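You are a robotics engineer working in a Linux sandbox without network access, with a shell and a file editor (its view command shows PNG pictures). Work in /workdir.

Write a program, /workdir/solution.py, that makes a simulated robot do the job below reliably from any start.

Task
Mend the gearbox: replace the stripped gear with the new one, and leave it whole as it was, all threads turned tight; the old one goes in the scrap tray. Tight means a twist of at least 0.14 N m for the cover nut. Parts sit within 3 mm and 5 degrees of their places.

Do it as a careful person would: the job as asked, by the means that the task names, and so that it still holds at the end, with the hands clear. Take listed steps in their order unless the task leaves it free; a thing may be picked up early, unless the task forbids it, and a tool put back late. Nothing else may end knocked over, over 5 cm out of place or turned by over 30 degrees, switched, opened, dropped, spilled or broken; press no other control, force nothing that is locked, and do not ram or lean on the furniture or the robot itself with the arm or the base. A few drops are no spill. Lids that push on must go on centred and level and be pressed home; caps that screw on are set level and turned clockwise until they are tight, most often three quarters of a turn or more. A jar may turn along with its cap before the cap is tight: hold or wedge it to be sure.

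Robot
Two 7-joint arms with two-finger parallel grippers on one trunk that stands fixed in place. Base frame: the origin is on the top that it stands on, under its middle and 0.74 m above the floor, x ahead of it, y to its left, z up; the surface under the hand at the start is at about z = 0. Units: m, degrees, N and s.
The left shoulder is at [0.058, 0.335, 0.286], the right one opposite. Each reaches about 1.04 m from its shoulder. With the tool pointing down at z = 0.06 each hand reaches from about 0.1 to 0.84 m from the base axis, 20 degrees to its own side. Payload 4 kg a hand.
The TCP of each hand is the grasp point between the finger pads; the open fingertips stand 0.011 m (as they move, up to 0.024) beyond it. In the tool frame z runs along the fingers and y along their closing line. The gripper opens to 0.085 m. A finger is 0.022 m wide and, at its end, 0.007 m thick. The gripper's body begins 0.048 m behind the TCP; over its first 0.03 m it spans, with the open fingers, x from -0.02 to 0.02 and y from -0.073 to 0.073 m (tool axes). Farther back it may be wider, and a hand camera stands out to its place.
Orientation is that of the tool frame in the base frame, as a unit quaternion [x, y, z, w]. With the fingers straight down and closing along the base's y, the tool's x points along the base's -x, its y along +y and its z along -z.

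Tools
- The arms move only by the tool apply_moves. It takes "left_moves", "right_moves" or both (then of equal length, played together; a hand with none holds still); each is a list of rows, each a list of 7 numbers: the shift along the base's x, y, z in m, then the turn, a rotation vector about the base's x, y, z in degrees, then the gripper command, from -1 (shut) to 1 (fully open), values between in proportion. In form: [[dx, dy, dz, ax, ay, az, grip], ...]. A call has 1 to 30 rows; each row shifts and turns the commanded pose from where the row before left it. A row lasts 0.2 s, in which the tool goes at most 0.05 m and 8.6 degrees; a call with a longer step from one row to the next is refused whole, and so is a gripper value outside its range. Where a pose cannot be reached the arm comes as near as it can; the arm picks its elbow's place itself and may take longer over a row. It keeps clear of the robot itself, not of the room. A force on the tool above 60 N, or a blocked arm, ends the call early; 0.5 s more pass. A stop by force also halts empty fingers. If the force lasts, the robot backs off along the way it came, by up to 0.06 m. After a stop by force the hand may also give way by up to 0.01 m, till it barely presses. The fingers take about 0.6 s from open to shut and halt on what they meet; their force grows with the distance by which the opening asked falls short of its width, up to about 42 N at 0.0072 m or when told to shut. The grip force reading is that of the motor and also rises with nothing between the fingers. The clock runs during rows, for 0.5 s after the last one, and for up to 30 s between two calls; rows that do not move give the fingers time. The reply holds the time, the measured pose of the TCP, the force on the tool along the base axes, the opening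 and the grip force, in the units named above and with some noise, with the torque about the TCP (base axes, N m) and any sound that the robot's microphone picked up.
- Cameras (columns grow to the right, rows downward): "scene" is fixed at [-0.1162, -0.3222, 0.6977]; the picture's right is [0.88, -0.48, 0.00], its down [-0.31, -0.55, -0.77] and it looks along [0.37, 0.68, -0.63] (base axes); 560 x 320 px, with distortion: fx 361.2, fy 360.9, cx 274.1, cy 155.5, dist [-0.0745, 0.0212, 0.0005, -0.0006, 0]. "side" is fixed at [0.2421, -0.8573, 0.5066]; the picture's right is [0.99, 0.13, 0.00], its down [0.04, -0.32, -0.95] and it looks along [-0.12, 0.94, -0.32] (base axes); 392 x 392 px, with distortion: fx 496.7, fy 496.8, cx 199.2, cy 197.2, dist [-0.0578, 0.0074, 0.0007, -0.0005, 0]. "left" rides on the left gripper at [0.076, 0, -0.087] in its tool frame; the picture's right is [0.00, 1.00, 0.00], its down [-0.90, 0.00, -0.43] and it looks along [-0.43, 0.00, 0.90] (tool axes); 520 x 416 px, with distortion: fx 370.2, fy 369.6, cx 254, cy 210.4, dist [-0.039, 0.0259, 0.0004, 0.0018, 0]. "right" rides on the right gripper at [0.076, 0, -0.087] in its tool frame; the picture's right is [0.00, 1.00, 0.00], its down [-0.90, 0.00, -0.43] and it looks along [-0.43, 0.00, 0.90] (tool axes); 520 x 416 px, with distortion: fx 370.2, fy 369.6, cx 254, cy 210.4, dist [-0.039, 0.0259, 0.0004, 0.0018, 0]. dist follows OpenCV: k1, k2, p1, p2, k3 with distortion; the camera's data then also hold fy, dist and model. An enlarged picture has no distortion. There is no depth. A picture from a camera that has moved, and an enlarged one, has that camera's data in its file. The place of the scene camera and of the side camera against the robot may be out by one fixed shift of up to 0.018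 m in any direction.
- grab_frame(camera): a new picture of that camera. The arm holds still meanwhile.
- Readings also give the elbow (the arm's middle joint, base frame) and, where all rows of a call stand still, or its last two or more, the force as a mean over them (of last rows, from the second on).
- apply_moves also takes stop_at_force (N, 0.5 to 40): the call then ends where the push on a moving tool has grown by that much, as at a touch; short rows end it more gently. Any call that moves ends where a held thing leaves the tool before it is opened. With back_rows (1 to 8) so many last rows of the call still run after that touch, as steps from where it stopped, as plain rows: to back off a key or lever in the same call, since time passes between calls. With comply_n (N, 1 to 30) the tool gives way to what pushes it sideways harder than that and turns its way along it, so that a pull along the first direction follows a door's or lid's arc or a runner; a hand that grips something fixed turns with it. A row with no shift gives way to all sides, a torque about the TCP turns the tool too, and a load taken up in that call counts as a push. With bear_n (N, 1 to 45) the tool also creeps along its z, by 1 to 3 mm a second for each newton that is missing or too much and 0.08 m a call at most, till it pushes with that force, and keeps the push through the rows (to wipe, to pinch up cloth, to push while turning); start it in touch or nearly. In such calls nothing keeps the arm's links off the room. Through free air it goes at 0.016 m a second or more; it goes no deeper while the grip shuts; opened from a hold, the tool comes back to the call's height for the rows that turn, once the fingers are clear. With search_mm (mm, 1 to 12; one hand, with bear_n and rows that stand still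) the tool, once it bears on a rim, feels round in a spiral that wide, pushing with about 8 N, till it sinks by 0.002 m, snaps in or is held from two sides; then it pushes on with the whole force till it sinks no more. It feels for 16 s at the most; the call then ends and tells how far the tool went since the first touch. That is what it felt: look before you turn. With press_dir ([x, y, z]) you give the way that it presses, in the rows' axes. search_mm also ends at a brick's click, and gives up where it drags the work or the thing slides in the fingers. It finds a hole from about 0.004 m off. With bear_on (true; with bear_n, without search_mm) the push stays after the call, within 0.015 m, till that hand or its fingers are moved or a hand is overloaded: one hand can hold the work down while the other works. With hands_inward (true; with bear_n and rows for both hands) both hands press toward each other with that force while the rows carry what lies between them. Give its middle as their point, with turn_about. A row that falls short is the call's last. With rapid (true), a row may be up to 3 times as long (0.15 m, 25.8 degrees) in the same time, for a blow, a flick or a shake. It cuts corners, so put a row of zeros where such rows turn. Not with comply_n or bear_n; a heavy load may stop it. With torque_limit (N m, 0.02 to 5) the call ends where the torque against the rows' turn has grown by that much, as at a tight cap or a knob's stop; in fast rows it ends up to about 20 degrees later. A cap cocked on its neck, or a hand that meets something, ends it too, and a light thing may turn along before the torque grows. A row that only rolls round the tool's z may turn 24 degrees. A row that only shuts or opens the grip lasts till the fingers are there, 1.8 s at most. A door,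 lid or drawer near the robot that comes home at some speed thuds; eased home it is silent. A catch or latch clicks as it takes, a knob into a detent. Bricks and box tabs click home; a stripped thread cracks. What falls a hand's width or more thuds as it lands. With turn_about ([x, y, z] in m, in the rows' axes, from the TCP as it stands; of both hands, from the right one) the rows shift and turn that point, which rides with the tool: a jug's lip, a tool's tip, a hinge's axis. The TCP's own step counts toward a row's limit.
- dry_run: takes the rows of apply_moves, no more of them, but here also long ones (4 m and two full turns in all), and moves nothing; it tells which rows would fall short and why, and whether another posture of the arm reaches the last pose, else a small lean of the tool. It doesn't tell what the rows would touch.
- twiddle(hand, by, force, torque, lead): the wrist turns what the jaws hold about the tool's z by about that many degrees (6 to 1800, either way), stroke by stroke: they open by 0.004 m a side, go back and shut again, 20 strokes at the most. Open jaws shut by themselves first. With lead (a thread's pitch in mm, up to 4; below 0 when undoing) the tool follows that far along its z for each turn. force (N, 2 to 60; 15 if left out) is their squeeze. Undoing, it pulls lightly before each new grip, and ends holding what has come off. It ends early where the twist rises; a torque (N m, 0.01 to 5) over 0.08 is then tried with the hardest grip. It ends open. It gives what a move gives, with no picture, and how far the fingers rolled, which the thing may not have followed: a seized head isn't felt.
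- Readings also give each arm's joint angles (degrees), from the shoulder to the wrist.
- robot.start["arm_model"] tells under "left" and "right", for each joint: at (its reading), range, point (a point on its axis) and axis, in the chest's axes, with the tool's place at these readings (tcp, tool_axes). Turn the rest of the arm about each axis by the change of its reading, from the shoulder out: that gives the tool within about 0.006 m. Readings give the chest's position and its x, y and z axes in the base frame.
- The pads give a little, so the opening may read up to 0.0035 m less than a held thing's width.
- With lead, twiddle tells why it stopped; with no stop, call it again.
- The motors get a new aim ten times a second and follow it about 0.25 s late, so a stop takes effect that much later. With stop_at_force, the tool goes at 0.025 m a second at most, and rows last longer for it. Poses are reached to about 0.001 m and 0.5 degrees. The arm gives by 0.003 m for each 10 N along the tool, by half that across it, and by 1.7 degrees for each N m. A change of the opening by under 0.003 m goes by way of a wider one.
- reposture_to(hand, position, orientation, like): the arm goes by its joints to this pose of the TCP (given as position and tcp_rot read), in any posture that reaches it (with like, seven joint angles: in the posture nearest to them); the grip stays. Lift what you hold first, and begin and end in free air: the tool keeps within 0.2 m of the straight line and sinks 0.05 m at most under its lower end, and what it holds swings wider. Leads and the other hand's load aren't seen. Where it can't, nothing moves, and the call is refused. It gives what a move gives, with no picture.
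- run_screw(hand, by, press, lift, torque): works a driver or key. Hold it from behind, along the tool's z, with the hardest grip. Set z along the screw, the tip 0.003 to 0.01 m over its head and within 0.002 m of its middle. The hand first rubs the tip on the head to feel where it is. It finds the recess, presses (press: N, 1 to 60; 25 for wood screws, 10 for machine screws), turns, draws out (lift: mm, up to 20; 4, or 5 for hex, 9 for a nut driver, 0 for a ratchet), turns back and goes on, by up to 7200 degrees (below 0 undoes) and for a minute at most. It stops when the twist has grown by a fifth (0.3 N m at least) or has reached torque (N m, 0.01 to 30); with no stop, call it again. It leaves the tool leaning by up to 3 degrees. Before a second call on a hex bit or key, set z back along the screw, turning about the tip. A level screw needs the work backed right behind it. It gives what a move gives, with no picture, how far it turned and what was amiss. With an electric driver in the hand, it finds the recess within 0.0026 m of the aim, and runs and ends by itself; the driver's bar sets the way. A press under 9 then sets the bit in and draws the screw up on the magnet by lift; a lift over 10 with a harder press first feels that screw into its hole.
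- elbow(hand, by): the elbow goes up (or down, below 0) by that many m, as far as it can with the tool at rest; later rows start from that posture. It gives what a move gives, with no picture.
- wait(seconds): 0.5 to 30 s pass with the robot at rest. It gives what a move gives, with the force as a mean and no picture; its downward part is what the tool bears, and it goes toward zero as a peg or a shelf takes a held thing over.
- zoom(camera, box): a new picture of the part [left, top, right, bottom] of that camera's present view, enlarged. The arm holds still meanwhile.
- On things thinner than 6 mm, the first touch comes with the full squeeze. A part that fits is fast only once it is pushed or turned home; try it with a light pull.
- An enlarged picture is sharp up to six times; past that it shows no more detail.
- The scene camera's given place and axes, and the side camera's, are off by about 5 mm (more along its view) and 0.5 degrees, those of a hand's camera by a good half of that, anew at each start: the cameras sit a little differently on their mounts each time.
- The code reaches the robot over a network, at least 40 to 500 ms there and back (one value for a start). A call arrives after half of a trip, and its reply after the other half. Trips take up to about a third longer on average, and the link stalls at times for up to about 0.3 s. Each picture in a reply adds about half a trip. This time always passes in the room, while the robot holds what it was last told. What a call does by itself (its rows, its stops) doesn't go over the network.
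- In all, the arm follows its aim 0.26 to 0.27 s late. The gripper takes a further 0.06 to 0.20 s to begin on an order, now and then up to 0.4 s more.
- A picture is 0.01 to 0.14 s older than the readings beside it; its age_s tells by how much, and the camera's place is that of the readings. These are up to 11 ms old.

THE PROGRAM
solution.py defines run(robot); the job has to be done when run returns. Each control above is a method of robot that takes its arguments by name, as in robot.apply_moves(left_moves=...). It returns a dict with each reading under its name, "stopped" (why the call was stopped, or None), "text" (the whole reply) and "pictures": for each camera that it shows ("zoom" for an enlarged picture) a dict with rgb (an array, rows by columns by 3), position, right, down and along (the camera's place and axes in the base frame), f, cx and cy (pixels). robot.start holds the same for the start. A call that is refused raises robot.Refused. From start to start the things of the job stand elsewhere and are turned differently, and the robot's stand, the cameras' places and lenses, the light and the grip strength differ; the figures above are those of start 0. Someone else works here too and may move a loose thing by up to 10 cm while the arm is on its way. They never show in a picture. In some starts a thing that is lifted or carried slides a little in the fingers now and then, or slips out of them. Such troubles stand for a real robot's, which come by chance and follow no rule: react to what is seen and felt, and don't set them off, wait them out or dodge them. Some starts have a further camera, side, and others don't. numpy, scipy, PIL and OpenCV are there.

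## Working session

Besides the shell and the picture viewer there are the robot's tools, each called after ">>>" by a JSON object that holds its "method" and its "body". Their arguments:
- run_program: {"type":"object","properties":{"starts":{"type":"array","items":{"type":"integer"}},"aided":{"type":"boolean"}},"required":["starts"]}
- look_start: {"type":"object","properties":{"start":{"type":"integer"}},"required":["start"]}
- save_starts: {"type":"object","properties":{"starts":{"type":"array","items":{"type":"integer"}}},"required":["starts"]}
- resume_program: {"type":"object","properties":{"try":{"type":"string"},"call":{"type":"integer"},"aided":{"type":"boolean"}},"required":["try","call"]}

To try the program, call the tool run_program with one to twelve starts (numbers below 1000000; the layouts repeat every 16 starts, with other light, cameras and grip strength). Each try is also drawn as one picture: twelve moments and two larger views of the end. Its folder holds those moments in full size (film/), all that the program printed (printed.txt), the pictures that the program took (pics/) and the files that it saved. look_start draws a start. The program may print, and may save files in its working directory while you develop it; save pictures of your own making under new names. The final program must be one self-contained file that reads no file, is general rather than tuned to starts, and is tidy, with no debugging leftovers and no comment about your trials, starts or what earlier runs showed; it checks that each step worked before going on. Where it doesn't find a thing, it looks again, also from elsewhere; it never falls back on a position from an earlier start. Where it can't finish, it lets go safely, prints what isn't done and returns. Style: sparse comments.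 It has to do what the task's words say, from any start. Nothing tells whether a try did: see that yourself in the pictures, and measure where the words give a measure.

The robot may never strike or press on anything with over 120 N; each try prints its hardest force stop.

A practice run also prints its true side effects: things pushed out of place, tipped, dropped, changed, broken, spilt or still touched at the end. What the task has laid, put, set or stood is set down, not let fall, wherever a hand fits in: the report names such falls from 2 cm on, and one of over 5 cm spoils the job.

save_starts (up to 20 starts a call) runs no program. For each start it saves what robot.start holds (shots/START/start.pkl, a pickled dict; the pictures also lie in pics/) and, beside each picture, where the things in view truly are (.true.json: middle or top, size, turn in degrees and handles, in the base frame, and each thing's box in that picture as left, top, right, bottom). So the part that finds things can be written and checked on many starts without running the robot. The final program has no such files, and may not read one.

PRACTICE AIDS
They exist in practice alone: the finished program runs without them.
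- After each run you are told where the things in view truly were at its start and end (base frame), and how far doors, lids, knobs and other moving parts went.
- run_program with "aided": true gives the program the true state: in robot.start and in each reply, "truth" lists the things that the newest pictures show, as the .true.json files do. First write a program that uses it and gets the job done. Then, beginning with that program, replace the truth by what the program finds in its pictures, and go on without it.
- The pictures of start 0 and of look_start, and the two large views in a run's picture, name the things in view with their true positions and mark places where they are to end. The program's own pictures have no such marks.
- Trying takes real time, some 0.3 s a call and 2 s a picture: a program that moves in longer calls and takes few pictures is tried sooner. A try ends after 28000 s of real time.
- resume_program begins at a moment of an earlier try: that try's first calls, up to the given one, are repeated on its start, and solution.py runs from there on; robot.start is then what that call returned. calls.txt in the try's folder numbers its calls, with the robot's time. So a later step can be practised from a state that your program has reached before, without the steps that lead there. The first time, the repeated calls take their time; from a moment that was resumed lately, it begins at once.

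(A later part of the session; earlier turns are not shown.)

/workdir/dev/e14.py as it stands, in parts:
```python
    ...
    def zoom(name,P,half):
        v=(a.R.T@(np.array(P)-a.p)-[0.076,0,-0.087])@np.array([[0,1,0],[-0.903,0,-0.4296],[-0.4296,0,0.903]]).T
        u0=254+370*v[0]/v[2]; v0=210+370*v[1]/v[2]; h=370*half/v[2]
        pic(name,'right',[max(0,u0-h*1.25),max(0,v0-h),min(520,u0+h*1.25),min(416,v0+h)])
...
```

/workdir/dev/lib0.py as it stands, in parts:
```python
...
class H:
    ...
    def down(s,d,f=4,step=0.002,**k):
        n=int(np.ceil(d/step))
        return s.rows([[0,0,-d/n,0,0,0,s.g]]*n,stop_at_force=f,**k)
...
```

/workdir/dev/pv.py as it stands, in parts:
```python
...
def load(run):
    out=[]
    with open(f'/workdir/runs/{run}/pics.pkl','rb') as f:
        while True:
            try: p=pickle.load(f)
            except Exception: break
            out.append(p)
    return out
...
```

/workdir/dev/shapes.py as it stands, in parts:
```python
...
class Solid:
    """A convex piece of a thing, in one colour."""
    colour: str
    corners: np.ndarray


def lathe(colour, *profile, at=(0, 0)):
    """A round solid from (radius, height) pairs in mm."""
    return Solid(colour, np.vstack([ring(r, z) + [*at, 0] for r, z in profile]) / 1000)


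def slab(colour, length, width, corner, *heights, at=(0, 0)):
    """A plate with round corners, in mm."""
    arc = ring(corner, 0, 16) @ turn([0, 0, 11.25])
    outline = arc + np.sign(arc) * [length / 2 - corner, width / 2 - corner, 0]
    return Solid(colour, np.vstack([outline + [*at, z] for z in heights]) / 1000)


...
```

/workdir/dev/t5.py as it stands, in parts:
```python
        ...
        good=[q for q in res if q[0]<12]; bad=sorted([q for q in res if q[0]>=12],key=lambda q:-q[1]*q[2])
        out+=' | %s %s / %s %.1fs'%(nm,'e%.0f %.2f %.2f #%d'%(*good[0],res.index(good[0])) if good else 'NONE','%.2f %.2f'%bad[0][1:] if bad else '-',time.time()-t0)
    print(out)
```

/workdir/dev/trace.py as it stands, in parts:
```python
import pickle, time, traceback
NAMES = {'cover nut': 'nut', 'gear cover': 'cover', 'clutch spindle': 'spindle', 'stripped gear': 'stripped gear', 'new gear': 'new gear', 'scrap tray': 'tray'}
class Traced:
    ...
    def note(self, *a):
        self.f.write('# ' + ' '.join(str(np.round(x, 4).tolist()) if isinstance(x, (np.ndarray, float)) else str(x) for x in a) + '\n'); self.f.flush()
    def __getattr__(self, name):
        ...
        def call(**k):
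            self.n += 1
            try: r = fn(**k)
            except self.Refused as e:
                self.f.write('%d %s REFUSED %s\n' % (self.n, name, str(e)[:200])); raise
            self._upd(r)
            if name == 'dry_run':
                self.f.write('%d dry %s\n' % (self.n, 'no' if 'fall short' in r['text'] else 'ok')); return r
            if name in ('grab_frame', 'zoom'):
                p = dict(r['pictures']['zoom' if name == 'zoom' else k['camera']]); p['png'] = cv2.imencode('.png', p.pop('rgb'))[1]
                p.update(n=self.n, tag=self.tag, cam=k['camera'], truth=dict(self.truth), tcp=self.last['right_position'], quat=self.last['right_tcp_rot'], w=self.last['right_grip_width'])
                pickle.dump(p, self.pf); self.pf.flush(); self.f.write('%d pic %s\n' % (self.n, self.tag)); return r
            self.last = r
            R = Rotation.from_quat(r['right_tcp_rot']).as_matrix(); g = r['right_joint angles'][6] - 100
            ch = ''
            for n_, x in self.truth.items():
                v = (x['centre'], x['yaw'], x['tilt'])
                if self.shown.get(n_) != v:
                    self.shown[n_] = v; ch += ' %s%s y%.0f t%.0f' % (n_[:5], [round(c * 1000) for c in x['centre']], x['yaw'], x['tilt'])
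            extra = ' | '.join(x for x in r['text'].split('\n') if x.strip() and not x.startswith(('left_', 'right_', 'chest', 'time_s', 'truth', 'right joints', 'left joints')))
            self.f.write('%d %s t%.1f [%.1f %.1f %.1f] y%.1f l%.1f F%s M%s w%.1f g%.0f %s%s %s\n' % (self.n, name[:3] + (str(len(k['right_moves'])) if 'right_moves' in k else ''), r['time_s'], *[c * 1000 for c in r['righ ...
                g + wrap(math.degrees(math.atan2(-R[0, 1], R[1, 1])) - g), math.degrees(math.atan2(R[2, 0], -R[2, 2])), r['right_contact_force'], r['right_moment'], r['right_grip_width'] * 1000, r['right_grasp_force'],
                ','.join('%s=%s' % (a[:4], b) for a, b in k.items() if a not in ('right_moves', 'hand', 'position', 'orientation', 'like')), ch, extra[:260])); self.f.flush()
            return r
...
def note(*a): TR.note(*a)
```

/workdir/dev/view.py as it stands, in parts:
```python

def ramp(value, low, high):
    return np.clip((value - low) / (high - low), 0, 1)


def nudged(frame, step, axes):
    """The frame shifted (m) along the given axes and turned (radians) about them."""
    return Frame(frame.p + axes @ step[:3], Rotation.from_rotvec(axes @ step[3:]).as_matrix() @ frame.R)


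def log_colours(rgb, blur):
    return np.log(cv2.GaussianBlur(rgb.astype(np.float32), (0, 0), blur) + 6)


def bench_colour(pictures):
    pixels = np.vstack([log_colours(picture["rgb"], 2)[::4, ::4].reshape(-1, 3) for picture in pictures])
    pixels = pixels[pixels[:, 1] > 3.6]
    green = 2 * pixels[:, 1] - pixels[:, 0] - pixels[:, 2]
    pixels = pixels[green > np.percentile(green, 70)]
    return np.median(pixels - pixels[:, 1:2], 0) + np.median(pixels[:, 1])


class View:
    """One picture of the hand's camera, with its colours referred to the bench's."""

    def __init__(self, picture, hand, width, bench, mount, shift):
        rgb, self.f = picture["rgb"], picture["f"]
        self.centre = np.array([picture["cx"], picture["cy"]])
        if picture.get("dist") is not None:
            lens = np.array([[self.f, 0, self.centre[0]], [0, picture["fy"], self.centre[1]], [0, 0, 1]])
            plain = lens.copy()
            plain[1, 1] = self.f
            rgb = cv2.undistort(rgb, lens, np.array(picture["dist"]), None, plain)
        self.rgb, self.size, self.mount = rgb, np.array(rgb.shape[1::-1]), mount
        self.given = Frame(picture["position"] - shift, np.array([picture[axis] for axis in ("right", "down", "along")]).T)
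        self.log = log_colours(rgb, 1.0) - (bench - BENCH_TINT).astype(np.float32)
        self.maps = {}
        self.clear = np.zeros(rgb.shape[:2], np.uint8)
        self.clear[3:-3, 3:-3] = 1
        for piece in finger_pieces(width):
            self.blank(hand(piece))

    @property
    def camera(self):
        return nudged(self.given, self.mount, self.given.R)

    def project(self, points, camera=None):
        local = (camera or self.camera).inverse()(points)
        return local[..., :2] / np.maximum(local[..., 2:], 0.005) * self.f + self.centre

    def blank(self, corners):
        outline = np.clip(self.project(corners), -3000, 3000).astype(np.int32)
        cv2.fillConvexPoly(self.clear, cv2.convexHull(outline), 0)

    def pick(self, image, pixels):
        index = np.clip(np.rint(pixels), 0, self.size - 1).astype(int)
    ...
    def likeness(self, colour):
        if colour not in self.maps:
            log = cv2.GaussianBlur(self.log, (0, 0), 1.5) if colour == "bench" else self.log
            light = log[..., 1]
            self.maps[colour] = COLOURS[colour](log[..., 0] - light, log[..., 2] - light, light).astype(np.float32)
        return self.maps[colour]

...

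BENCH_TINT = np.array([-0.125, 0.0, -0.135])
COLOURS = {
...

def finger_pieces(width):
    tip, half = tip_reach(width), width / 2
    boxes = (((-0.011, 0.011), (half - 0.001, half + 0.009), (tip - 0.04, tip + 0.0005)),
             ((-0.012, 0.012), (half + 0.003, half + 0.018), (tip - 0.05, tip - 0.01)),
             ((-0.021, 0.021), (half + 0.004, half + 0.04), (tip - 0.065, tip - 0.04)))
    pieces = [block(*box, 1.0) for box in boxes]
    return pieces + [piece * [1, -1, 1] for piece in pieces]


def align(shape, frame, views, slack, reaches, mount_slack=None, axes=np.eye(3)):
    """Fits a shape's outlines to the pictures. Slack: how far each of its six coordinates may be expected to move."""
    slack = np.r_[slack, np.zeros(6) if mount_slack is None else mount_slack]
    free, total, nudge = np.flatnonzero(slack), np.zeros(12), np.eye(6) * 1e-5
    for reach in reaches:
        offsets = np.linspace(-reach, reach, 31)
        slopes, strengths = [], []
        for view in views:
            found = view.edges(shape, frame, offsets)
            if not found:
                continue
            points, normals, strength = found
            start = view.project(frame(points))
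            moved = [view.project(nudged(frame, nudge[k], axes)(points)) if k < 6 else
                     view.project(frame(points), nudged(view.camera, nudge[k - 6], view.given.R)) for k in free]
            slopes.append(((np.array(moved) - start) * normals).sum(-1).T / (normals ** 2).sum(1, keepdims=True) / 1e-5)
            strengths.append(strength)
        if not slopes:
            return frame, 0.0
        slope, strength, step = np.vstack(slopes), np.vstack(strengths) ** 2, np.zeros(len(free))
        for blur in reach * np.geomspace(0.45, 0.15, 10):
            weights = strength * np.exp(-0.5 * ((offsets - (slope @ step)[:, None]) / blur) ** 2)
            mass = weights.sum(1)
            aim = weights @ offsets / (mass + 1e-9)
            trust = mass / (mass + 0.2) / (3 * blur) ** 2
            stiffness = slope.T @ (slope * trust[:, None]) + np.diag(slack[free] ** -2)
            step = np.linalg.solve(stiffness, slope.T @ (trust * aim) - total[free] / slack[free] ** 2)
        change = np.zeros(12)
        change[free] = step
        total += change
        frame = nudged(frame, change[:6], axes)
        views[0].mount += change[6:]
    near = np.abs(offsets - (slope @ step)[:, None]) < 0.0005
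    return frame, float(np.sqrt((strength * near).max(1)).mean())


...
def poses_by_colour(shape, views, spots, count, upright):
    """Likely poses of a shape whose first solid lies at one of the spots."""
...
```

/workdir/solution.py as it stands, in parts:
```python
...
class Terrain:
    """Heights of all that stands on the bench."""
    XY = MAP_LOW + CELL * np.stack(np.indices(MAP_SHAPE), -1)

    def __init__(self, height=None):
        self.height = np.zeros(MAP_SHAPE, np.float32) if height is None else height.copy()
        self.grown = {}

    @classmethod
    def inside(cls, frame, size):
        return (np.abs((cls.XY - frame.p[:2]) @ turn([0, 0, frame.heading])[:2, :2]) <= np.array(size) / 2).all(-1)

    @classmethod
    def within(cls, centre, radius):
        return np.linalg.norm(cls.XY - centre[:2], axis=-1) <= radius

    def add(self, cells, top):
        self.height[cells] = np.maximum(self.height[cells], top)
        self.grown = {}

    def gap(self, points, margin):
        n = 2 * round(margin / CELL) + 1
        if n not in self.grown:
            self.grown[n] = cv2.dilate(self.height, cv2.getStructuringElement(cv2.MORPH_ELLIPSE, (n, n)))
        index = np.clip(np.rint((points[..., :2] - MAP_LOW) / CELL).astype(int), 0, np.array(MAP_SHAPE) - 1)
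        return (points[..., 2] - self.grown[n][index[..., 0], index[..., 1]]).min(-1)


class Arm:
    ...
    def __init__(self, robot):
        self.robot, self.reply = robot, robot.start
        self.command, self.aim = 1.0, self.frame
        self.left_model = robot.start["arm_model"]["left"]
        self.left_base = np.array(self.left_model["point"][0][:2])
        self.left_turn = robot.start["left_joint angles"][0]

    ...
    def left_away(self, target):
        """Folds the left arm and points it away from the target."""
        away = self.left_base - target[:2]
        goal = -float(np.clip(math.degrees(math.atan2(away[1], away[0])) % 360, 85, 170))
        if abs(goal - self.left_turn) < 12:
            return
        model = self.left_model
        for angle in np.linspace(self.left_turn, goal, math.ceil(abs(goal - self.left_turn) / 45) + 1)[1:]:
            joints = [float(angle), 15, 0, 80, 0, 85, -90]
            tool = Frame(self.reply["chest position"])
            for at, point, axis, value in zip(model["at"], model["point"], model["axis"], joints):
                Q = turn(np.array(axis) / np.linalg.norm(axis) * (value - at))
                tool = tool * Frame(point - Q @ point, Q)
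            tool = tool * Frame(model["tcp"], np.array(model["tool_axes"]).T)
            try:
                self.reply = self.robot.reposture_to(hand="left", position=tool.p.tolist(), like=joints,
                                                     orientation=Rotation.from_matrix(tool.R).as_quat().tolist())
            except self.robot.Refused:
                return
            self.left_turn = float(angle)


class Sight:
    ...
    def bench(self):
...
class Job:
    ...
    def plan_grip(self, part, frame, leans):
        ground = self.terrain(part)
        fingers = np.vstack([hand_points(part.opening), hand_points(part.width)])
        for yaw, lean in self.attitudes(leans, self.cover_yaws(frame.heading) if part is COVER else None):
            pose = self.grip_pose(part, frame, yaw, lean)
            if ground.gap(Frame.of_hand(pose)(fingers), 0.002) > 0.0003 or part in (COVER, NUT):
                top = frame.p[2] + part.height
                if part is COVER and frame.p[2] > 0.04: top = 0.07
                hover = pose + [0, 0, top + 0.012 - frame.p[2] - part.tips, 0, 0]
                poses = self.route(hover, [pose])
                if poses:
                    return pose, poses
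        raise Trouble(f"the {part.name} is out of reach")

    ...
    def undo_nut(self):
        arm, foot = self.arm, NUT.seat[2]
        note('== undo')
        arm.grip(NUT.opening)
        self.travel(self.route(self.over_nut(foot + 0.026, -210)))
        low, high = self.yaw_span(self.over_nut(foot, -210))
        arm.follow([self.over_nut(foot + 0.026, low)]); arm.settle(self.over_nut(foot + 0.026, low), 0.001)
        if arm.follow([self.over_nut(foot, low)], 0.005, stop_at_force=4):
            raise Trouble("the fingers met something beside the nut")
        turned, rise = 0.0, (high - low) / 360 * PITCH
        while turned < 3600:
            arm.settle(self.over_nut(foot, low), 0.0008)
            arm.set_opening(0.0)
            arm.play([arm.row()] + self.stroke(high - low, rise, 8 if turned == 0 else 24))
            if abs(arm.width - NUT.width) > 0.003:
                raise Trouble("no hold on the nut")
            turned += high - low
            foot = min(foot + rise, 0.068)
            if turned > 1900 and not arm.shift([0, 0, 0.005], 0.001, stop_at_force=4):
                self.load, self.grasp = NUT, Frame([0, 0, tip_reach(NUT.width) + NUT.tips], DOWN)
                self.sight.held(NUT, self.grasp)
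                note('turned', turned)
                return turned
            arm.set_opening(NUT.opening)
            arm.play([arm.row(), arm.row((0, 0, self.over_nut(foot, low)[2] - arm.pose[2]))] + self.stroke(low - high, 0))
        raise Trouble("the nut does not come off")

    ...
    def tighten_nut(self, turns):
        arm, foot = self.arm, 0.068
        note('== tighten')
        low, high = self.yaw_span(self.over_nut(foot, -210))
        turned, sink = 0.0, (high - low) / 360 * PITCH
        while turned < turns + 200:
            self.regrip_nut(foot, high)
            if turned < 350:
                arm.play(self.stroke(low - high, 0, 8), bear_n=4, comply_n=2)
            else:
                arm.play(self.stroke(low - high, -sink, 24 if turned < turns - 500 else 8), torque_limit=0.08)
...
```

```bash
mkdir -p /workdir/src && cd /workdir/src && cat > a_base.py <<'E'
"""Mends the gearbox with the right arm, guided by the camera on its hand."""
import math
from dataclasses import dataclass
from functools import cached_property

import cv2
import numpy as np
from scipy.spatial import ConvexHull
from scipy.spatial.transform import Rotation

UP = np.array([0.0, 0.0, 1.0])
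RISE = np.array([0.0, 0.0, 1.0, 0.0, 0.0, 0.0])
DOWN = np.diag([-1.0, 1.0, -1.0])


class Trouble(Exception):
    """A step has failed and may be tried again."""


class NoWay(Trouble):
    """The hand cannot get where it is wanted."""


class Stuck(Exception):
    """The job cannot go on."""


# Geometry

def turn(vector):
    return Rotation.from_rotvec(vector, degrees=True).as_matrix()


def attitude(yaw, lean=0.0, roll=0.0):
    """The tool's axes. A positive lean raises the camera's side; roll tips the closing line."""
    return turn([0, 0, yaw]) @ DOWN @ turn([roll, 0, 0]) @ turn([0, lean, 0])


def wrap(angle, period=360.0):
    return (angle + period / 2) % period - period / 2


def bearing(y, x):
    return math.degrees(math.atan2(y, x))


def distance(a, b):
    return float(np.linalg.norm(np.subtract(a, b)))


class Frame:
    def __init__(self, p=(0, 0, 0), R=None):
        self.p = np.array(p, float)
        self.R = np.eye(3) if R is None else np.array(R, float)

    @classmethod
    def upright(cls, p, heading=0.0):
        return cls(p, turn([0, 0, heading]))

    @classmethod
    def of_hand(cls, pose):
        return cls(pose[:3], attitude(*pose[3:]))

    @classmethod
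    def of_camera(cls, picture):
        return cls(picture["position"], np.array([picture[axis] for axis in ("right", "down", "along")]).T)

    def __call__(self, points):
        return np.asarray(points, float) @ self.R.T + self.p

    def __mul__(self, other):
        return Frame(self(other.p), self.R @ other.R)

    def inverse(self):
        return Frame(-self.p @ self.R, self.R.T)

    def nudged(self, step, axes):
        """Shifted (m) along the given axes and turned (radians) about them."""
        return Frame(self.p + axes @ step[:3], Rotation.from_rotvec(axes @ step[3:]).as_matrix() @ self.R)

    @property
    def heading(self):
        return bearing(-self.R[0, 1], self.R[1, 1])

    @property
    def tilt(self):
        return math.degrees(math.acos(np.clip(self.R[2, 2], -1, 1)))


def block(x, y, z, step=0.005):
    axes = [np.linspace(a, b, math.ceil(abs(b - a) / step) + 1) for a, b in (x, y, z)]
    return np.stack(np.meshgrid(*axes), -1).reshape(-1, 3)


def ring(radius, z, count=24):
    a = np.arange(count) * 2 * np.pi / count
    return np.stack([radius * np.cos(a), radius * np.sin(a), np.full(count, z)], 1)


def disc(radius):
    return cv2.getStructuringElement(cv2.MORPH_ELLIPSE, (2 * radius + 1,) * 2)


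# Models of the things and of the hand

@dataclass(frozen=True, eq=False)
class Solid:
    """A convex piece of a thing, in one colour."""
    colour: str
    corners: np.ndarray


@dataclass(frozen=True, eq=False)
class Part:
    name: str
    shape: tuple
    width: float = 0.0  # between the pads
    opening: float = 0.0
    contact: float = 0.0  # height at which it is held
    depth: float = 0.0  # of the fingertips beyond that
    seat: tuple = (0, 0, 0)  # in the gearbox's axes
    entry: float = 0.0  # how far it is guided into its seat
    rests: tuple = (0,)  # tilts at which it lies still

    @cached_property
    def corners(self):
        return np.vstack([solid.corners for solid in self.shape])

    @cached_property
    def middle(self):
        return (self.corners.min(0) + self.corners.max(0)) / 2

    @cached_property
    def radius(self):
        return float(np.linalg.norm(self.corners - self.middle, axis=1).max())

    @cached_property
    def points(self):
        main = self.shape[0].corners
        inner = block(*zip(0.75 * main.min(0)[:2], 0.75 * main.max(0)[:2]), (main[:, 2].min(),) * 2, 0.009)
        return np.vstack([self.corners[::2], inner])


def lathe(colour, *profile, at=(0, 0)):
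    """A round solid from (radius, height) pairs in mm."""
    return Solid(colour, np.vstack([ring(r, z) + [*at, 0] for r, z in profile]) / 1000)


def slab(colour, length, width, corner, *heights):
    """A plate with round corners, in mm."""
    arc = ring(corner, 0, 16) @ turn([0, 0, 11.25])
    outline = arc + np.sign(arc) * [length / 2 - corner, width / 2 - corner, 0]
    return Solid(colour, np.vstack([outline + z * UP for z in heights]) / 1000)


def gear(name, colour, radius):
    shape = (lathe(colour, (radius, 13), (radius, 17.5)), lathe(colour, (5.9, 17.5), (5.9, 47), (4.9, 48)),
             lathe(colour, (4.9, 48)), lathe("steel", (2.5, 0), (2.5, 13)))
    return Part(name, shape, 0.012, 0.022, 0.039, 0.009, (0.007, 0, 0.022), 0.012, (0, 37, 112))


OLD_GEAR = gear("stripped gear", "brown", 17.7)
NEW_GEAR = gear("new gear", "white", 18.3)
SPINDLE = Part("spindle",
               (lathe("blue", (5, 42), (5, 57.3), (3.5, 59)), lathe("blue", (3.5, 59)), lathe("white", (5, 22), (5, 42)),
                lathe("dark", (13.8, 17), (13.8, 22)), lathe("white", (6.7, 7), (6.7, 17)), lathe("steel", (2, 0), (2, 7))),
               0.01, 0.021, 0.048, 0.011, (-0.017, 0, 0.027), 0.007, (0, 104))
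COVER = Part("cover",
             (slab("grey", 96, 54.4, 12, 2, 6.8), slab("grey", 94.3, 52.7, 11.5, 8),
              *(lathe("hole", (r, 7.3), at=(x, 0)) for x, r in ((-17, 5.5), (7, 6.5), (38, 3.3)))),
             0.054, 0.066, 0.0045, 0.0035, (0, 0, 0.054), 0.018)
NUT = Part("nut",
           (lathe("brass", (9.7, 3.7), (9.7, 14)), lathe("brass", (9.6, 14)), lathe("brass", (7.8, 0), (7.8, 3.7)),
            lathe("hole", (3.3, 13.8))),
           0.02, 0.028, 0.008, 0.006, (0.038, 0, 0.062), 0.003, (0, 90))
TRAY = Part("scrap tray", (slab("red", 100, 85, 10, 3, 25),))
GEARBOX = Part("gearbox", tuple(Solid(solid.colour, solid.corners + part.seat)
                                for part in (SPINDLE, NUT, COVER) for solid in part.shape[:2]))
TRAY_SIZE, TRAY_HOLLOW, TRAY_FLOOR, TRAY_RIM = (0.1, 0.085), (0.084, 0.069), 0.004, 0.025
BASE_SIZE, HOUSING_SIZE, HOUSING_RIM = (0.14, 0.07), (0.094, 0.052), 0.054
STUD_TOP, PITCH = 0.071, 0.001
HAND_CAMERA = (0.0763, 0.0, -0.0864)


def tip_reach(width):
    return float(np.interp(width, [0.02, 0.03, 0.04, 0.054, 0.07, 0.085],
                           [0.0243, 0.0237, 0.0224, 0.0201, 0.0164, 0.0112]))


def hand_points(width):
    tip, half = tip_reach(width), width / 2
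    side = np.vstack([block((-0.011, 0.011), (half, half + 0.007), (tip - 0.006, tip), 0.006),
                      block((-0.011, 0.011), (half, half + 0.014), (tip - 0.035, tip - 0.011), 0.012),
                      block((-0.02, 0.02), (half, half + 0.03), (tip - 0.055, tip - 0.042), 0.014),
                      block((-0.02, 0.02), (0.0, 0.064 + 0.1 * width), (-0.08, -0.05), 0.016)])
    camera = [block((0.03, 0.1), (-0.025, 0.025), (-0.12, -0.08), 0.025),
              block((0.03, 0.085), (-0.048, 0.048), (-0.17, -0.14), 0.03)]
    wrist = [ring(0.047, -z, 16) for z in np.arange(0.08, 0.37, 0.04)]
    return np.vstack([side, side * [1, -1, 1]] + camera + wrist)


def finger_pieces(width):
    tip, half = tip_reach(width), width / 2
    boxes = (((-0.011, 0.011), (half - 0.001, half + 0.009), (tip - 0.04, tip + 0.0005)),
             ((-0.012, 0.012), (half + 0.003, half + 0.018), (tip - 0.05, tip - 0.01)),
             ((-0.021, 0.021), (half + 0.004, half + 0.04), (tip - 0.065, tip - 0.04)))
    pieces = [block(*box, 1.0) for box in boxes]
    return pieces + [piece * [1, -1, 1] for piece in pieces]


class Terrain:
    """Heights of all that stands on the bench."""
    CELL, LOW, SHAPE = 0.002, np.array([-0.16, -0.3]), (330, 480)
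    XY = LOW + CELL * np.stack(np.indices(SHAPE), -1)
    TALLEST = 0.27

    def __init__(self, bare):
        """Where the bench has not been seen, something is taken to rise steeply."""
        unknown = cv2.morphologyEx(np.uint8(~bare), cv2.MORPH_OPEN, disc(2))
        depth = np.minimum(cv2.distanceTransform(unknown, cv2.DIST_L2, 5), 500) * self.CELL
        self.height = np.float32(unknown * np.minimum(0.016 + 2 * depth, self.TALLEST))
        self.grown = {}

    @classmethod
    def inside(cls, frame, size):
        return (np.abs((cls.XY - frame.p[:2]) @ turn([0, 0, frame.heading])[:2, :2]) <= np.array(size) / 2).all(-1)

    @classmethod
    def within(cls, centre, radius):
        return np.linalg.norm(cls.XY - centre[:2], axis=-1) <= radius

    def add(self, cells, top):
        self.height[cells] = np.maximum(self.height[cells], top)
        self.grown = {}

    def add_solid(self, corners):
        cells = ((self.XY >= corners[:, :2].min(0)) & (self.XY <= corners[:, :2].max(0))).all(-1)
        planes = ConvexHull(np.vstack([corners, corners * [1, 1, 0] - 0.01 * UP]), qhull_options="QJ").equations
        beyond = self.XY[cells] @ planes[:, :2].T + planes[:, 3]
        roof = planes[:, 2] > 0.01
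        walls = np.abs(planes[:, 2]) <= 0.01
        self.add(cells, (-beyond[:, roof] / planes[roof, 2]).min(1) * (beyond[:, walls] <= 0).all(1))

    def gap(self, points, margin):
        """The least height of the points above all that stands within the margin of them."""
        radius = round(margin / self.CELL)
        if radius not in self.grown:
            self.grown[radius] = cv2.dilate(self.height, disc(radius))
        index = np.clip(np.rint((points[..., :2] - self.LOW) / self.CELL).astype(int), 0, np.array(self.SHAPE) - 1)
        return (points[..., 2] - self.grown[radius][index[..., 0], index[..., 1]]).min(-1)


# Motion

class Arm:
    """The right arm. A pose is x, y, z, yaw, lean and roll; the yaw counts on past half a turn."""

    def __init__(self, robot):
        self.robot, self.reply, self.command = robot, robot.start, 1.0
        self.left_model = robot.start["arm_model"]["left"]
        self.left_base = np.array(self.left_model["point"][0][:2])
        self.left_turn = None

    @property
    def frame(self):
        return Frame(self.reply["right_position"], Rotation.from_quat(self.reply["right_tcp_rot"]).as_matrix())

    @property
    def pose(self):
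        return self.pose_of(self.frame)

    @property
    def width(self):
        return self.reply["right_grip_width"]

    def pose_of(self, frame):
        wrist, R = self.reply["right_joint angles"][6] - 100.0, frame.R
        return np.r_[frame.p, wrist + wrap(frame.heading - wrist), bearing(R[2, 0], -R[2, 2]),
                     bearing(-R[2, 1], math.hypot(R[0, 1], R[1, 1]))]

    def row(self, shift=(0, 0, 0), twist=0.0):
        return [*shift, 0, 0, twist, self.command]

    def stroke(self, angle, rise, step):
        n = max(1, math.ceil(abs(angle) / step))
        return [self.row((0, 0, rise / n), angle / n)] * n

    def play(self, rows, **options):
        """Plays the rows and tells why they were stopped, if they were."""
        rows = np.array(rows, float).tolist()
        for k in range(0, len(rows), 30):
            self.reply = self.robot.apply_moves(right_moves=rows[k:k + 30], **options)
            if self.reply["stopped"]:
                return self.reply["stopped"]
        return None

    def wait(self, seconds):
        self.reply = self.robot.wait(seconds=seconds)

    def set_opening(self, width):
        self.command = float(np.clip(width / 0.0425 - 1, -1, 1))

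    def grip(self, width):
        before = self.command
        self.set_opening(width)
        if self.command != before:
            self.play([self.row()])

    def rows_through(self, poses, step, angle=8.0, spin=22.0):
        rows, last = [], self.pose
        for pose in poses:
            change = np.asarray(pose, float) - last
            if rows and np.abs(change).max() < 1e-6:
                continue
            spinning = np.abs(np.r_[change[:3], change[4:], last[4:]]).max() < 1e-6
            turning = math.hypot(change[3], change[4]) + abs(change[5])
            n = max(1, math.ceil(max(np.linalg.norm(change[:3]) / step, turning / (spin if spinning else angle))))
            turns = [attitude(*(last + change * k / n)[3:]) for k in range(n + 1)]
            rows += [[*(change[:3] / n), *Rotation.from_matrix(b @ a.T).as_rotvec(degrees=True), self.command]
                     for a, b in zip(turns, turns[1:])]
            last = last + change
        return rows

    def follow(self, poses, step=0.03, **options):
        return self.play(self.rows_through(poses, step), **options)

    def shift(self, by, step=0.01, **options):
        n = max(1, math.ceil(np.linalg.norm(by) / step))
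        return self.play([self.row(np.array(by) / n)] * n, **options)

    def settle(self, pose, tolerance=0.0007):
        for _ in range(4):
            error = pose[:3] - self.frame.p
            if np.linalg.norm(error * [1, 1, 0.6]) < tolerance:
                return
            self.shift(0.8 * error)

    def reaches(self, poses):
        rows = np.array(self.rows_through(poses, 1.0, 60.0, 90.0), float).tolist()
        try:
            return "fall short" not in self.robot.dry_run(right_moves=rows)["text"]
        except self.robot.Refused:
            return False

    def left_away(self, target):
        """Folds the left arm and points it away from the target."""
        away = self.left_base - target[:2]
        goal = -float(np.clip(bearing(away[1], away[0]) % 360, 85, 170))
        if self.left_turn is not None and abs(goal - self.left_turn) < 12:
            return
        model, now = self.left_model, self.reply["left_joint angles"][0]
        for angle in np.linspace(now, goal, math.ceil(abs(goal - now) / 45) + 1)[1:]:
            joints = [float(angle), 15, 0, 80, 0, 85, -90]
            tool = Frame(self.reply["chest position"])
            for at, point, axis, value in zip(model["at"], model["point"], model["axis"], joints):
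                Q = turn(np.array(axis) / np.linalg.norm(axis) * (value - at))
                tool = tool * Frame(point - Q @ point, Q)
            tool = tool * Frame(model["tcp"], np.array(model["tool_axes"]).T)
            try:
                self.reply = self.robot.reposture_to(hand="left", position=tool.p.tolist(), like=joints,
                                                     orientation=Rotation.from_matrix(tool.R).as_quat().tolist())
            except self.robot.Refused:
                return
            self.left_turn = float(angle)
E
python3 - <<'E'
s=open('/workdir/dev/view.py').read()
# carry the picture code over, adapted to the new Part and Frame
import re
s=s.replace('''def nudged(frame, step, axes):
    """The frame shifted (m) along the given axes and turned (radians) about them."""
    return Frame(frame.p + axes @ step[:3], Rotation.from_rotvec(axes @ step[3:]).as_matrix() @ frame.R)


''','')
s=s.replace("nudged(self.given, self.mount, self.given.R)","self.given.nudged(self.mount, self.given.R)").replace("nudged(frame, nudge[k], axes)","frame.nudged(nudge[k], axes)").replace("nudged(view.camera, nudge[k - 6], view.given.R)","view.camera.nudged(nudge[k - 6], view.given.R)").replace("nudged(frame, change[:6], axes)","frame.nudged(change[:6], axes)")
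i=s.index('def finger_pieces'); j=s.index('def align'); s=s[:i]+s[j:]
i=s.index('BENCH_TINT = '); j=s.index('def align'); colours=s[i:j]; s=s[:i]+s[j:]
s=s.replace('def log_colours',colours+'def log_colours')
s=s.replace("def __init__(self, picture, hand, width, bench, mount, shift):","def __init__(self, picture, hiding, bench, mount, shift):")
s=s.replace('''Frame(picture["position"] - shift, np.array([picture[axis] for axis in ("right", "down", "along")]).T)''','Frame(-shift) * Frame.of_camera(picture)')
s=s.replace('''        for piece in finger_pieces(width):
            self.blank(hand(piece))
''','''        for corners in hiding:
            outline = np.clip(self.project(corners), -3000, 3000).astype(np.int32)
            cv2.fillConvexPoly(self.clear, cv2.convexHull(outline), 0)
''')
s=s.replace('''    def blank(self, corners):
        outline = np.clip(self.project(corners), -3000, 3000).astype(np.int32)
        cv2.fillConvexPoly(self.clear, cv2.convexHull(outline), 0)

''','')
s=s.replace("\n\ndef ramp","\n\n# Pictures\n\ndef ramp",1)
open('/workdir/src/b_view.py','w').write(s)
E
cat > c_sight.py <<'E'


class Sight:
    """What the hand's camera can tell. Scores run from 0 to 1."""
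    FINE = (0.007, 0.004, 0.002, 0.0012)

    def __init__(self, robot, arm):
        self.robot, self.arm = robot, arm
        self.mount, self.shift, self.bench = np.zeros(6), np.zeros(3), None
        self.lens = robot.start["pictures"]["right"]
        self.eye = arm.frame.inverse() * Frame.of_camera(self.lens)

    def snap(self, point=None, half=0.0, load=()):
        """A picture, enlarged round the point if one is given, with the hand's place and what hides the view."""
        hand = self.arm.frame
        hiding = [hand(piece) for piece in (*finger_pieces(self.arm.width), *load)]
        if point is not None:
            local, size = (hand * self.eye).inverse()(point), np.array(self.lens["rgb"].shape[1::-1])
            scale = self.lens["f"] / max(local[2], 0.05)
            extent = np.minimum(half * scale * np.array([1.25, 1.0]), size / 2)
            centre = np.clip(local[:2] * scale + [self.lens["cx"], self.lens["cy"]], extent, size - extent)
            box = [int(value) for value in np.r_[centre - extent, centre + extent]]
            return self.robot.zoom(camera="right", box=box)["pictures"]["zoom"], hand, hiding
        return self.robot.grab_frame(camera="right")["pictures"]["right"], hand, hiding

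    def views(self, shots):
        if self.bench is None and shots:
            self.bench = bench_colour([picture for picture, _, _ in shots])
            self.shift = np.mean([picture["position"] - hand(HAND_CAMERA) for picture, hand, _ in shots], 0)
        return [View(picture, hiding, self.bench, self.mount, self.shift) for picture, _, hiding in shots]

    def close_up(self, part, frame, margin, load=()):
        return self.views([self.snap(frame(part.middle), part.radius + margin, load)])

    @staticmethod
    def bare_bench(views):
        cells = np.dstack([Terrain.XY, np.zeros(Terrain.SHAPE)])
        bare = np.zeros(Terrain.SHAPE, bool)
        for view in views:
            seen = view.pick(view.likeness("bench") * view.clear, view.project(cells)) > 0.5
            bare |= cv2.morphologyEx(np.uint8(seen), cv2.MORPH_OPEN, disc(2)) > 0
        return bare

    @staticmethod
    def search(part, views, spots, count, upright, reaches=FINE):
        """Where the thing may be, best first, as (frame, score of its outline, score of its colours)."""
        slack = [0.01, 0.01, 0, 0, 0, 0.1] if upright else [0.01, 0.01, 0.01, 0.3, 0.3, 0.3]
        flips = {COVER: ([0, 0, 180], [180, 0, 0], [0, 180, 0]), NUT: ([180, 0, 0],)}.get(part, ())
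        anchor, found = Frame(part.shape[0].corners.mean(0)), []
        for frame, colour in poses_by_colour(part.shape, views, spots, count, upright):
            starts = [frame * anchor * Frame(R=turn(flip)) * anchor.inverse() for flip in ([0, 0, 0], *flips)]
            starts = [start for start in starts if start.tilt <= 90 or not (upright or part is COVER)]
            fits = [align(part.shape, start, views, slack, reaches) for start in starts]
            found.append((*max(fits, key=lambda fit: fit[1]), colour))
        return sorted(found, key=lambda item: -item[1] * item[2])

    def look(self, part, guess, pinned=False, load=()):
        """The place of a thing close to where it is expected, or None. A pinned one can only lean."""
        broad = part in (COVER, TRAY)
        views = self.close_up(part, guess, 0.025 if broad else 0.015, load)
        if pinned:
            slack = np.array([0.0003, 0.0003, 0, 0.07, 0.07, 0])
        else:
            slack = np.array([0.005, 0.005, 0, 0, 0, 0.1 * (broad or guess.tilt > 20 or part is GEARBOX)])
        fits = [align(part.shape, guess, views, slack, self.FINE)]
        if broad and guess.tilt < 1 and abs(guess.p[2]) < 0.003:
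            spots = guess(part.shape[0].corners.mean(0)) + block((-0.04, 0.04), (-0.04, 0.04), (0, 0), 0.004)
            fits += [(frame, score - 0.04) for frame, score, _ in self.search(part, views, spots, 1, True)]
        for x, y, _ in ring(1.0, 0, 6):
            if max(score for _, score in fits) < 0.5:
                start = guess.nudged(slack * [x, y, 0, x, y, 0], np.eye(3))
                fits.append(align(part.shape, start, views, slack, self.FINE))
        frame, score = max(fits, key=lambda fit: fit[1])
        note('look', part.name, '%.2f' % score, ERR(part, frame))
        return frame if score > (0.3 if pinned else 0.42) else None

    def held(self, part, grasp, lifted):
        """The part's place in the hand. Only once it is lifted can it have slid down."""
        hand = self.arm.frame
        guess, axes = hand * grasp, attitude(hand.heading)
        views = self.close_up(part, guess, 0.008)
        slack = np.array([0.0003, 0.0002, 0.005, 0, 0.02, 0] if lifted else [0.001, 0.0002, 0.0002, 0, 0.01, 0])
        slack[5] = 0.01 * (part is COVER)
        grip = Frame(guess(part.contact * UP))

        def fit(slide, swing):
            start = grip.nudged(np.array([0, 0, slide, 0, swing, 0]), axes) * grip.inverse() * guess
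            return align(part.shape, start, views, slack, self.FINE[1:], axes=axes)

        frame, score = fit(0, 0)
        changes = [(slide, 0) for slide in (0.004, 0.008, 0.012, -0.004) if lifted]
        changes += [(slide, swing) for slide in (0, 0.005) for swing in (-0.5, -0.3, -0.15, 0.15, 0.3, 0.5) if score < 0.45]
        for change in changes:
            other, other_score = fit(*change)
            if other_score > score + 0.04:
                frame, score = other, other_score
        note('held', part.name, '%.2f' % score, ERR(part, frame), 'change', np.round(1000 * axes.T @ (frame.p - guess.p), 1))
        return hand.inverse() * frame if score > 0.33 else grasp

    def await_rest(self, part, frame, load):
        """Watches a thing till it has stopped rolling."""
        colour = part.shape[0].colour
        before, = self.close_up(part, frame, 0.03, load)
        for _ in range(20):
            self.arm.wait(2)
            view, = self.close_up(part, frame, 0.03, load)
            if view.clear.shape == before.clear.shape:
                change = cv2.GaussianBlur(view.likeness(colour) - before.likeness(colour), (0, 0), 1.5) * view.clear
                area = (np.abs(change) > 0.35).sum() * (distance(view.camera.p, frame.p) / view.f) ** 2
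                note('rest area', area * 1e6)
                if area < 1e-5:
                    return
            before = view
E
cat > d_job.py <<'E'


# The job

ORDER = (OLD_GEAR, NEW_GEAR, SPINDLE, COVER, NUT)
HUB = np.array([0.19, 0.12])
HEADROOM = 0.055  # over the bench; below it the hand feels its way
TOURS = (((0.22, 0.02, -180, 8), (0.22, 0.22, -180, 8), (0.22, 0.36, -190, 0), (0.2, 0.12, -255, 8), (0.2, 0.16, -105, 8)),
         ((0.1, 0.1, -100, 0), (0.3, 0.42, -130, 0), (0.24, 0.44, -200, -15), (0.3, 0.2, -200, -15),
          (0.14, 0.14, -270, 0), (0.24, -0.1, -200, 0)))


def strain(lean):
    return lean / 75 if lean > 0 else -lean / 48


class Job:
    def __init__(self, robot):
        self.arm = Arm(robot)
        self.sight = Sight(robot, self.arm)
        self.bare, self.box = np.zeros(Terrain.SHAPE, bool), None
        self.places, self.load, self.grasp = {}, None, None
        self.done, self.parked, self.missing = set(), {NEW_GEAR}, []
        self.failed_grips, self.failed_spots = [], []

    # Finding a way

    def terrain(self, gripped=None):
        ground = Terrain(self.bare)
        ground.add(ground.within(np.zeros(2), 0.055), 0.13)
        if self.box is not None:
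            housing = ground.inside(self.box, HOUSING_SIZE)
            ground.add(ground.inside(self.box, BASE_SIZE), 0.03)
            ground.add(housing, 0.042)
            ground.add(housing & ~ground.inside(self.box * Frame([-0.008, 0, 0]), (0.07, 0.045)), HOUSING_RIM)
            ground.add(ground.within(self.box([-0.036, -0.035, 0]), 0.01), 0.055)
            ground.add(ground.within(self.box(NUT.seat), 0.003), STUD_TOP)
        for part, frame in self.places.items():
            if part is TRAY:
                ground.add(ground.inside(frame, TRAY_SIZE), TRAY_FLOOR)
                ground.add(ground.inside(frame, TRAY_SIZE) & ~ground.inside(frame, TRAY_HOLLOW), TRAY_RIM)
            elif part is not self.load:
                for solid in part.shape:
                    if part is not gripped or np.ptp(solid.corners[:, 1]) > part.width + 0.002:
                        ground.add_solid(frame(solid.corners))
        return ground

    def admits(self, ground, pose, points):
        """Whether the hand has room in this pose: the fingers barely, the rest with some to spare."""
        world, fingers = Frame.of_hand(pose)(points), points[:, 2] > -0.03
        return (ground.gap(world[fingers], 0.002) > 0.0003 and ground.gap(world[~fingers], 0.006) > 0.004
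                and np.linalg.norm(world[:, :2] - self.arm.left_base, axis=1).min() > 0.046)

    def body(self):
        points = hand_points(self.arm.width)
        return points if self.load is None else np.vstack([points, self.grasp(self.load.points)])

    def route(self, ground, goal, then):
        """Poses that lead up, across and down towards the goal, clear of all things and within reach."""
        here, body = self.arm.pose, self.body()
        there = Frame.of_hand(goal)(body)
        if ground.gap(there, 0.004) < 0.003:
            return None
        above = goal + RISE * max(0.0, HEADROOM - there[:, 2].min())
        hub_before, hub_after = np.r_[HUB, 0, here[3:]], np.r_[HUB, 0, goal[3:]]
        ways = ([], [np.r_[goal[:3], here[3:]]], [np.r_[here[:3], goal[3:]]], [hub_after], [hub_before],
                [hub_before, np.r_[HUB, 0, here[3], 0, 0], np.r_[HUB, 0, goal[3], 0, 0], hub_after])
        routes = []
        for rank, way in enumerate(ways):
            legs = np.array([here, *way, goal]) * (1 - RISE)
            samples = np.vstack([np.linspace(a, b, 2 + int(np.abs((b - a) / [0.008, 0.008, 1, 6, 6, 6]).max()))
                                 for a, b in zip(legs, legs[1:])])
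            swept = np.vstack([Frame.of_hand(sample)(body) for sample in samples])
            level = max(here[2], above[2], 0.007 - ground.gap(swept, 0.006), HEADROOM - swept[:, 2].min())
            routes.append((level + 0.003 * rank, [*(legs + level * RISE), above]))
        for _, poses in sorted(routes, key=lambda route: route[0]):
            if self.arm.reaches([*poses, goal, *then]):
                return poses
        return None

    def go(self, goal, then=(), ground=None):
        """Goes to the pose if it and those that follow can be reached."""
        arm, goal = self.arm, np.array(goal, float)
        poses = self.route(ground or self.terrain(), goal, then)
        if poses is None:
            return False
        stopped = arm.follow(poses, 0.03 if self.load is None else 0.02)
        if not stopped and poses[-1][2] > goal[2] + 0.001:
            stopped = arm.follow([goal], 0.005, stop_at_force=4)
        self.check_load()
        if stopped or distance(arm.frame.p, goal[:3]) > 0.015:
            raise Trouble("the hand was stopped on its way")
        return True

    def make_room(self, point):
        if distance(point[:2], self.arm.left_base) < 0.22:
            self.arm.left_away(point)

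    # Finding things

    def load_pieces(self):
        return [] if self.load is None else [self.grasp(solid.corners) for solid in self.load.shape]

    def tour(self, poses):
        TR.tag = 'tour'
        return self.sight.views([self.sight.snap(load=self.load_pieces()) for pose in poses if self.go(pose)])

    def overview(self, stations):
        height = 0.29 if self.load is None else 0.34
        return self.tour([(x, y, height, yaw, lean, 0) for x, y, yaw, lean in stations])

    def circle(self, point, gap, half=None):
        """Views of the point from up to three sides."""
        shots, taken, ground = [], [], self.terrain()
        yaws = sorted(range(-270, 1, 45), key=lambda yaw: abs(yaw - self.arm.pose[3]))
        for spread, lean in ((80, 0), (80, -25), (40, 0), (40, 25), (40, -25)):
            for yaw in yaws:
                pose = np.r_[point - attitude(yaw, lean) @ [0.03, 0, gap], yaw, lean, 0]
                if len(shots) < 3 and all(abs(yaw - other) > spread for other in taken) and self.go(pose, ground=ground):
                    taken.append(yaw)
                    shots.append(self.sight.snap(point if half else None, half, self.load_pieces()))
                    yield shots[-1]

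    def spots(self, part, upright):
        """Where the first solid of a thing could be."""
        height = part.shape[0].corners[:, 2].mean()
        grid = block((-0.08, 0.46), (-0.25, 0.62), (height, height) if upright else (0.005, 0.085), 0.005)
        ground = Terrain(self.bare)
        plausible = ground.gap(grid[:, None] * [1, 1, 0], 0.0) > -0.1
        return grid[plausible & (self.terrain().gap(grid[:, None], 0.02) < 0.06)]

    def inspect(self, part, guess):
        """Measures from close by a thing in any position; gives its frame and score."""
        self.places[part], load, found = guess, self.load_pieces(), []
        point, gap = guess(part.middle), 0.1 if self.load is None else 0.15
        self.make_room(point)
        TR.tag = 'inspect ' + part.name
        if next(self.circle(point, gap), None) is not None:
            self.sight.await_rest(part, guess, load)
            views = self.sight.views(list(self.circle(point, gap, part.radius + 0.03)))
            self.bare |= self.sight.bare_bench(views)
            height = part.shape[0].corners[:, 2].mean()
            heights = (height, height) if part is TRAY else (max(0.004, point[2] - 0.035), point[2] + 0.035)
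            spots = block(*zip(point[:2] - 0.05, point[:2] + 0.05), heights, 0.004)
            found = self.sight.search(part, views, spots, 3, part is TRAY)
        del self.places[part]
        note('inspect', part.name, [('%.2f %.2f' % item[1:], ERR(part, item[0])) for item in found])
        return found[0][:2] if found else (guess, 0.0)

    def find(self, part):
        note('== find', part.name)
        if self.load is None:
            self.arm.grip(0.085)
        last = self.places.pop(part, None)
        best, score = last, 0.0
        for stations, enough in ((None, 0.5), (TOURS[0], 0.48), (TOURS[1], 0.44), (TOURS[0], 0.38)):
            if stations is not None:
                views = self.overview(stations)
            elif last is not None:
                TR.tag = 'around ' + part.name
                views = self.sight.views(list(self.circle(last.p * [1, 1, 0], 0.21)))
            else:
                continue
            self.bare |= self.sight.bare_bench(views)
            guesses = self.sight.search(part, views, self.spots(part, part is TRAY), 6, part is TRAY, (0.008, 0.005, 0.003))
            note('guesses', [('%.2f %.2f' % item[1:], ERR(part, item[0])) for item in guesses[:4]])
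            for guess, outline, colour in guesses[:2]:
                if score < enough and outline * colour > 0.04:
                    best, score = max((best, score), self.inspect(part, guess), key=lambda fit: fit[1])
            if score >= enough:
                return self.register(part, best)
        raise Stuck(f"the {part.name} is nowhere to be seen")

    def register(self, part, frame):
        for floor in (0.0, TRAY_FLOOR, part.seat[2]):
            if frame.tilt < 4 and abs(frame.p[2] - floor) < 0.002:
                frame = Frame.upright([*(frame(part.middle) - part.middle)[:2], floor], frame.heading)
        footprint = Terrain(np.ones(Terrain.SHAPE, bool))
        for solid in part.shape:
            footprint.add_solid(frame(solid.corners))
        self.bare |= cv2.dilate(np.uint8(footprint.height > 0), disc(2)) > 0
        self.places[part] = frame
        if part in self.missing:
            self.missing.remove(part)
        if part in ORDER and part is not NUT:
            (self.done.add if self.is_home(part) else self.done.discard)(part)

    def miss(self, part):
        if part not in self.missing:
            self.missing.append(part)

    def is_seated(self, part):
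        off = (self.box * Frame(part.seat)).inverse() * self.places[part]
        if part is COVER:
            return off.tilt < 3 and distance(off(SPINDLE.seat), SPINDLE.seat) < 0.0022 and distance(off(NUT.seat), NUT.seat) < 0.0022
        if part is NUT:
            return off.tilt < 12 and np.linalg.norm(off.p[:2]) < 0.003 and -0.003 < off.p[2] < 0.011
        return off.tilt < 8 and np.linalg.norm(off.p) < 0.0025

    def is_home(self, part):
        if part is not OLD_GEAR:
            return self.is_seated(part)
        middle = self.places[TRAY].inverse()(self.places[part](part.middle))
        return bool((np.abs(middle) < [TRAY_HOLLOW[0] / 2, TRAY_HOLLOW[1] / 2, 0.033]).all())

    def look(self, part):
        """Updates the place of a thing under the hand; false if it is not there."""
        TR.tag = 'look ' + part.name
        pinned = part in (OLD_GEAR, NEW_GEAR, SPINDLE) and self.is_seated(part)
        seen = self.sight.look(part, self.places[part], pinned, self.load_pieces())
        if seen is None:
            self.miss(part)
        else:
            self.places[part] = seen
        return seen is not None

    def calibrate(self):
        """Measures the gearbox from all sides, and with it how the camera sits on its mount."""
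        self.make_room(self.box(NUT.seat))
        TR.tag = 'box'
        stations = ((-90, 0, 0.14), (-135, 0, 0.12), (-180, 20, 0.19), (-225, -15, 0.13), (-270, 0, 0.14))
        views = self.sight.views([self.sight.snap(self.box([0.005, 0, 0.06]), 0.06) for yaw, lean, z in stations
                                  if self.go((*self.box.p[:2], z, yaw, lean, 0))])
        if len(views) < 3:
            return False
        self.box, score = align(GEARBOX.shape, self.box, views, [0.01, 0.01, 0, 0, 0, 0.1],
                                (0.008, 0.005, 0.003, 0.002, 0.0012), [0.003, 0.003, 0.004, 0.006, 0.006, 0.006])
        note('calibrated', len(views), score, self.box.p, self.box.heading, self.sight.mount)
        if score < 0.45:
            self.sight.mount[:] = 0
        return score >= 0.45

    def survey(self):
        self.arm.left_away(HUB + [0, 0.12])
        views = []
        for stations in (*TOURS, TOURS[0]):
            views += self.overview(stations)
            self.bare = self.sight.bare_bench(views)
            for frame, _, _ in self.sight.search(GEARBOX, views, self.spots(GEARBOX, True), 6, True, (0.008, 0.005, 0.003))[:1]:
                self.box = frame
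                self.bare |= Terrain.inside(frame, BASE_SIZE)
                self.places = {part: frame * Frame(part.seat) for part in (OLD_GEAR, SPINDLE, COVER, NUT)}
                if self.calibrate():
                    return self.chart(views)
            self.box, self.places = None, {}
        raise Stuck("the gearbox is nowhere to be seen")

    def chart(self, views):
        self.bare = self.sight.bare_bench(views) | Terrain.inside(self.box, np.add(BASE_SIZE, 0.008))
        self.places = {part: self.box * Frame(part.seat) for part in self.places}
        for part in (TRAY, NEW_GEAR):
            for view in views:
                view.maps.clear()
            found = self.sight.search(part, views, self.spots(part, True), 6, True, (0.008, 0.005, 0.003, 0.002))
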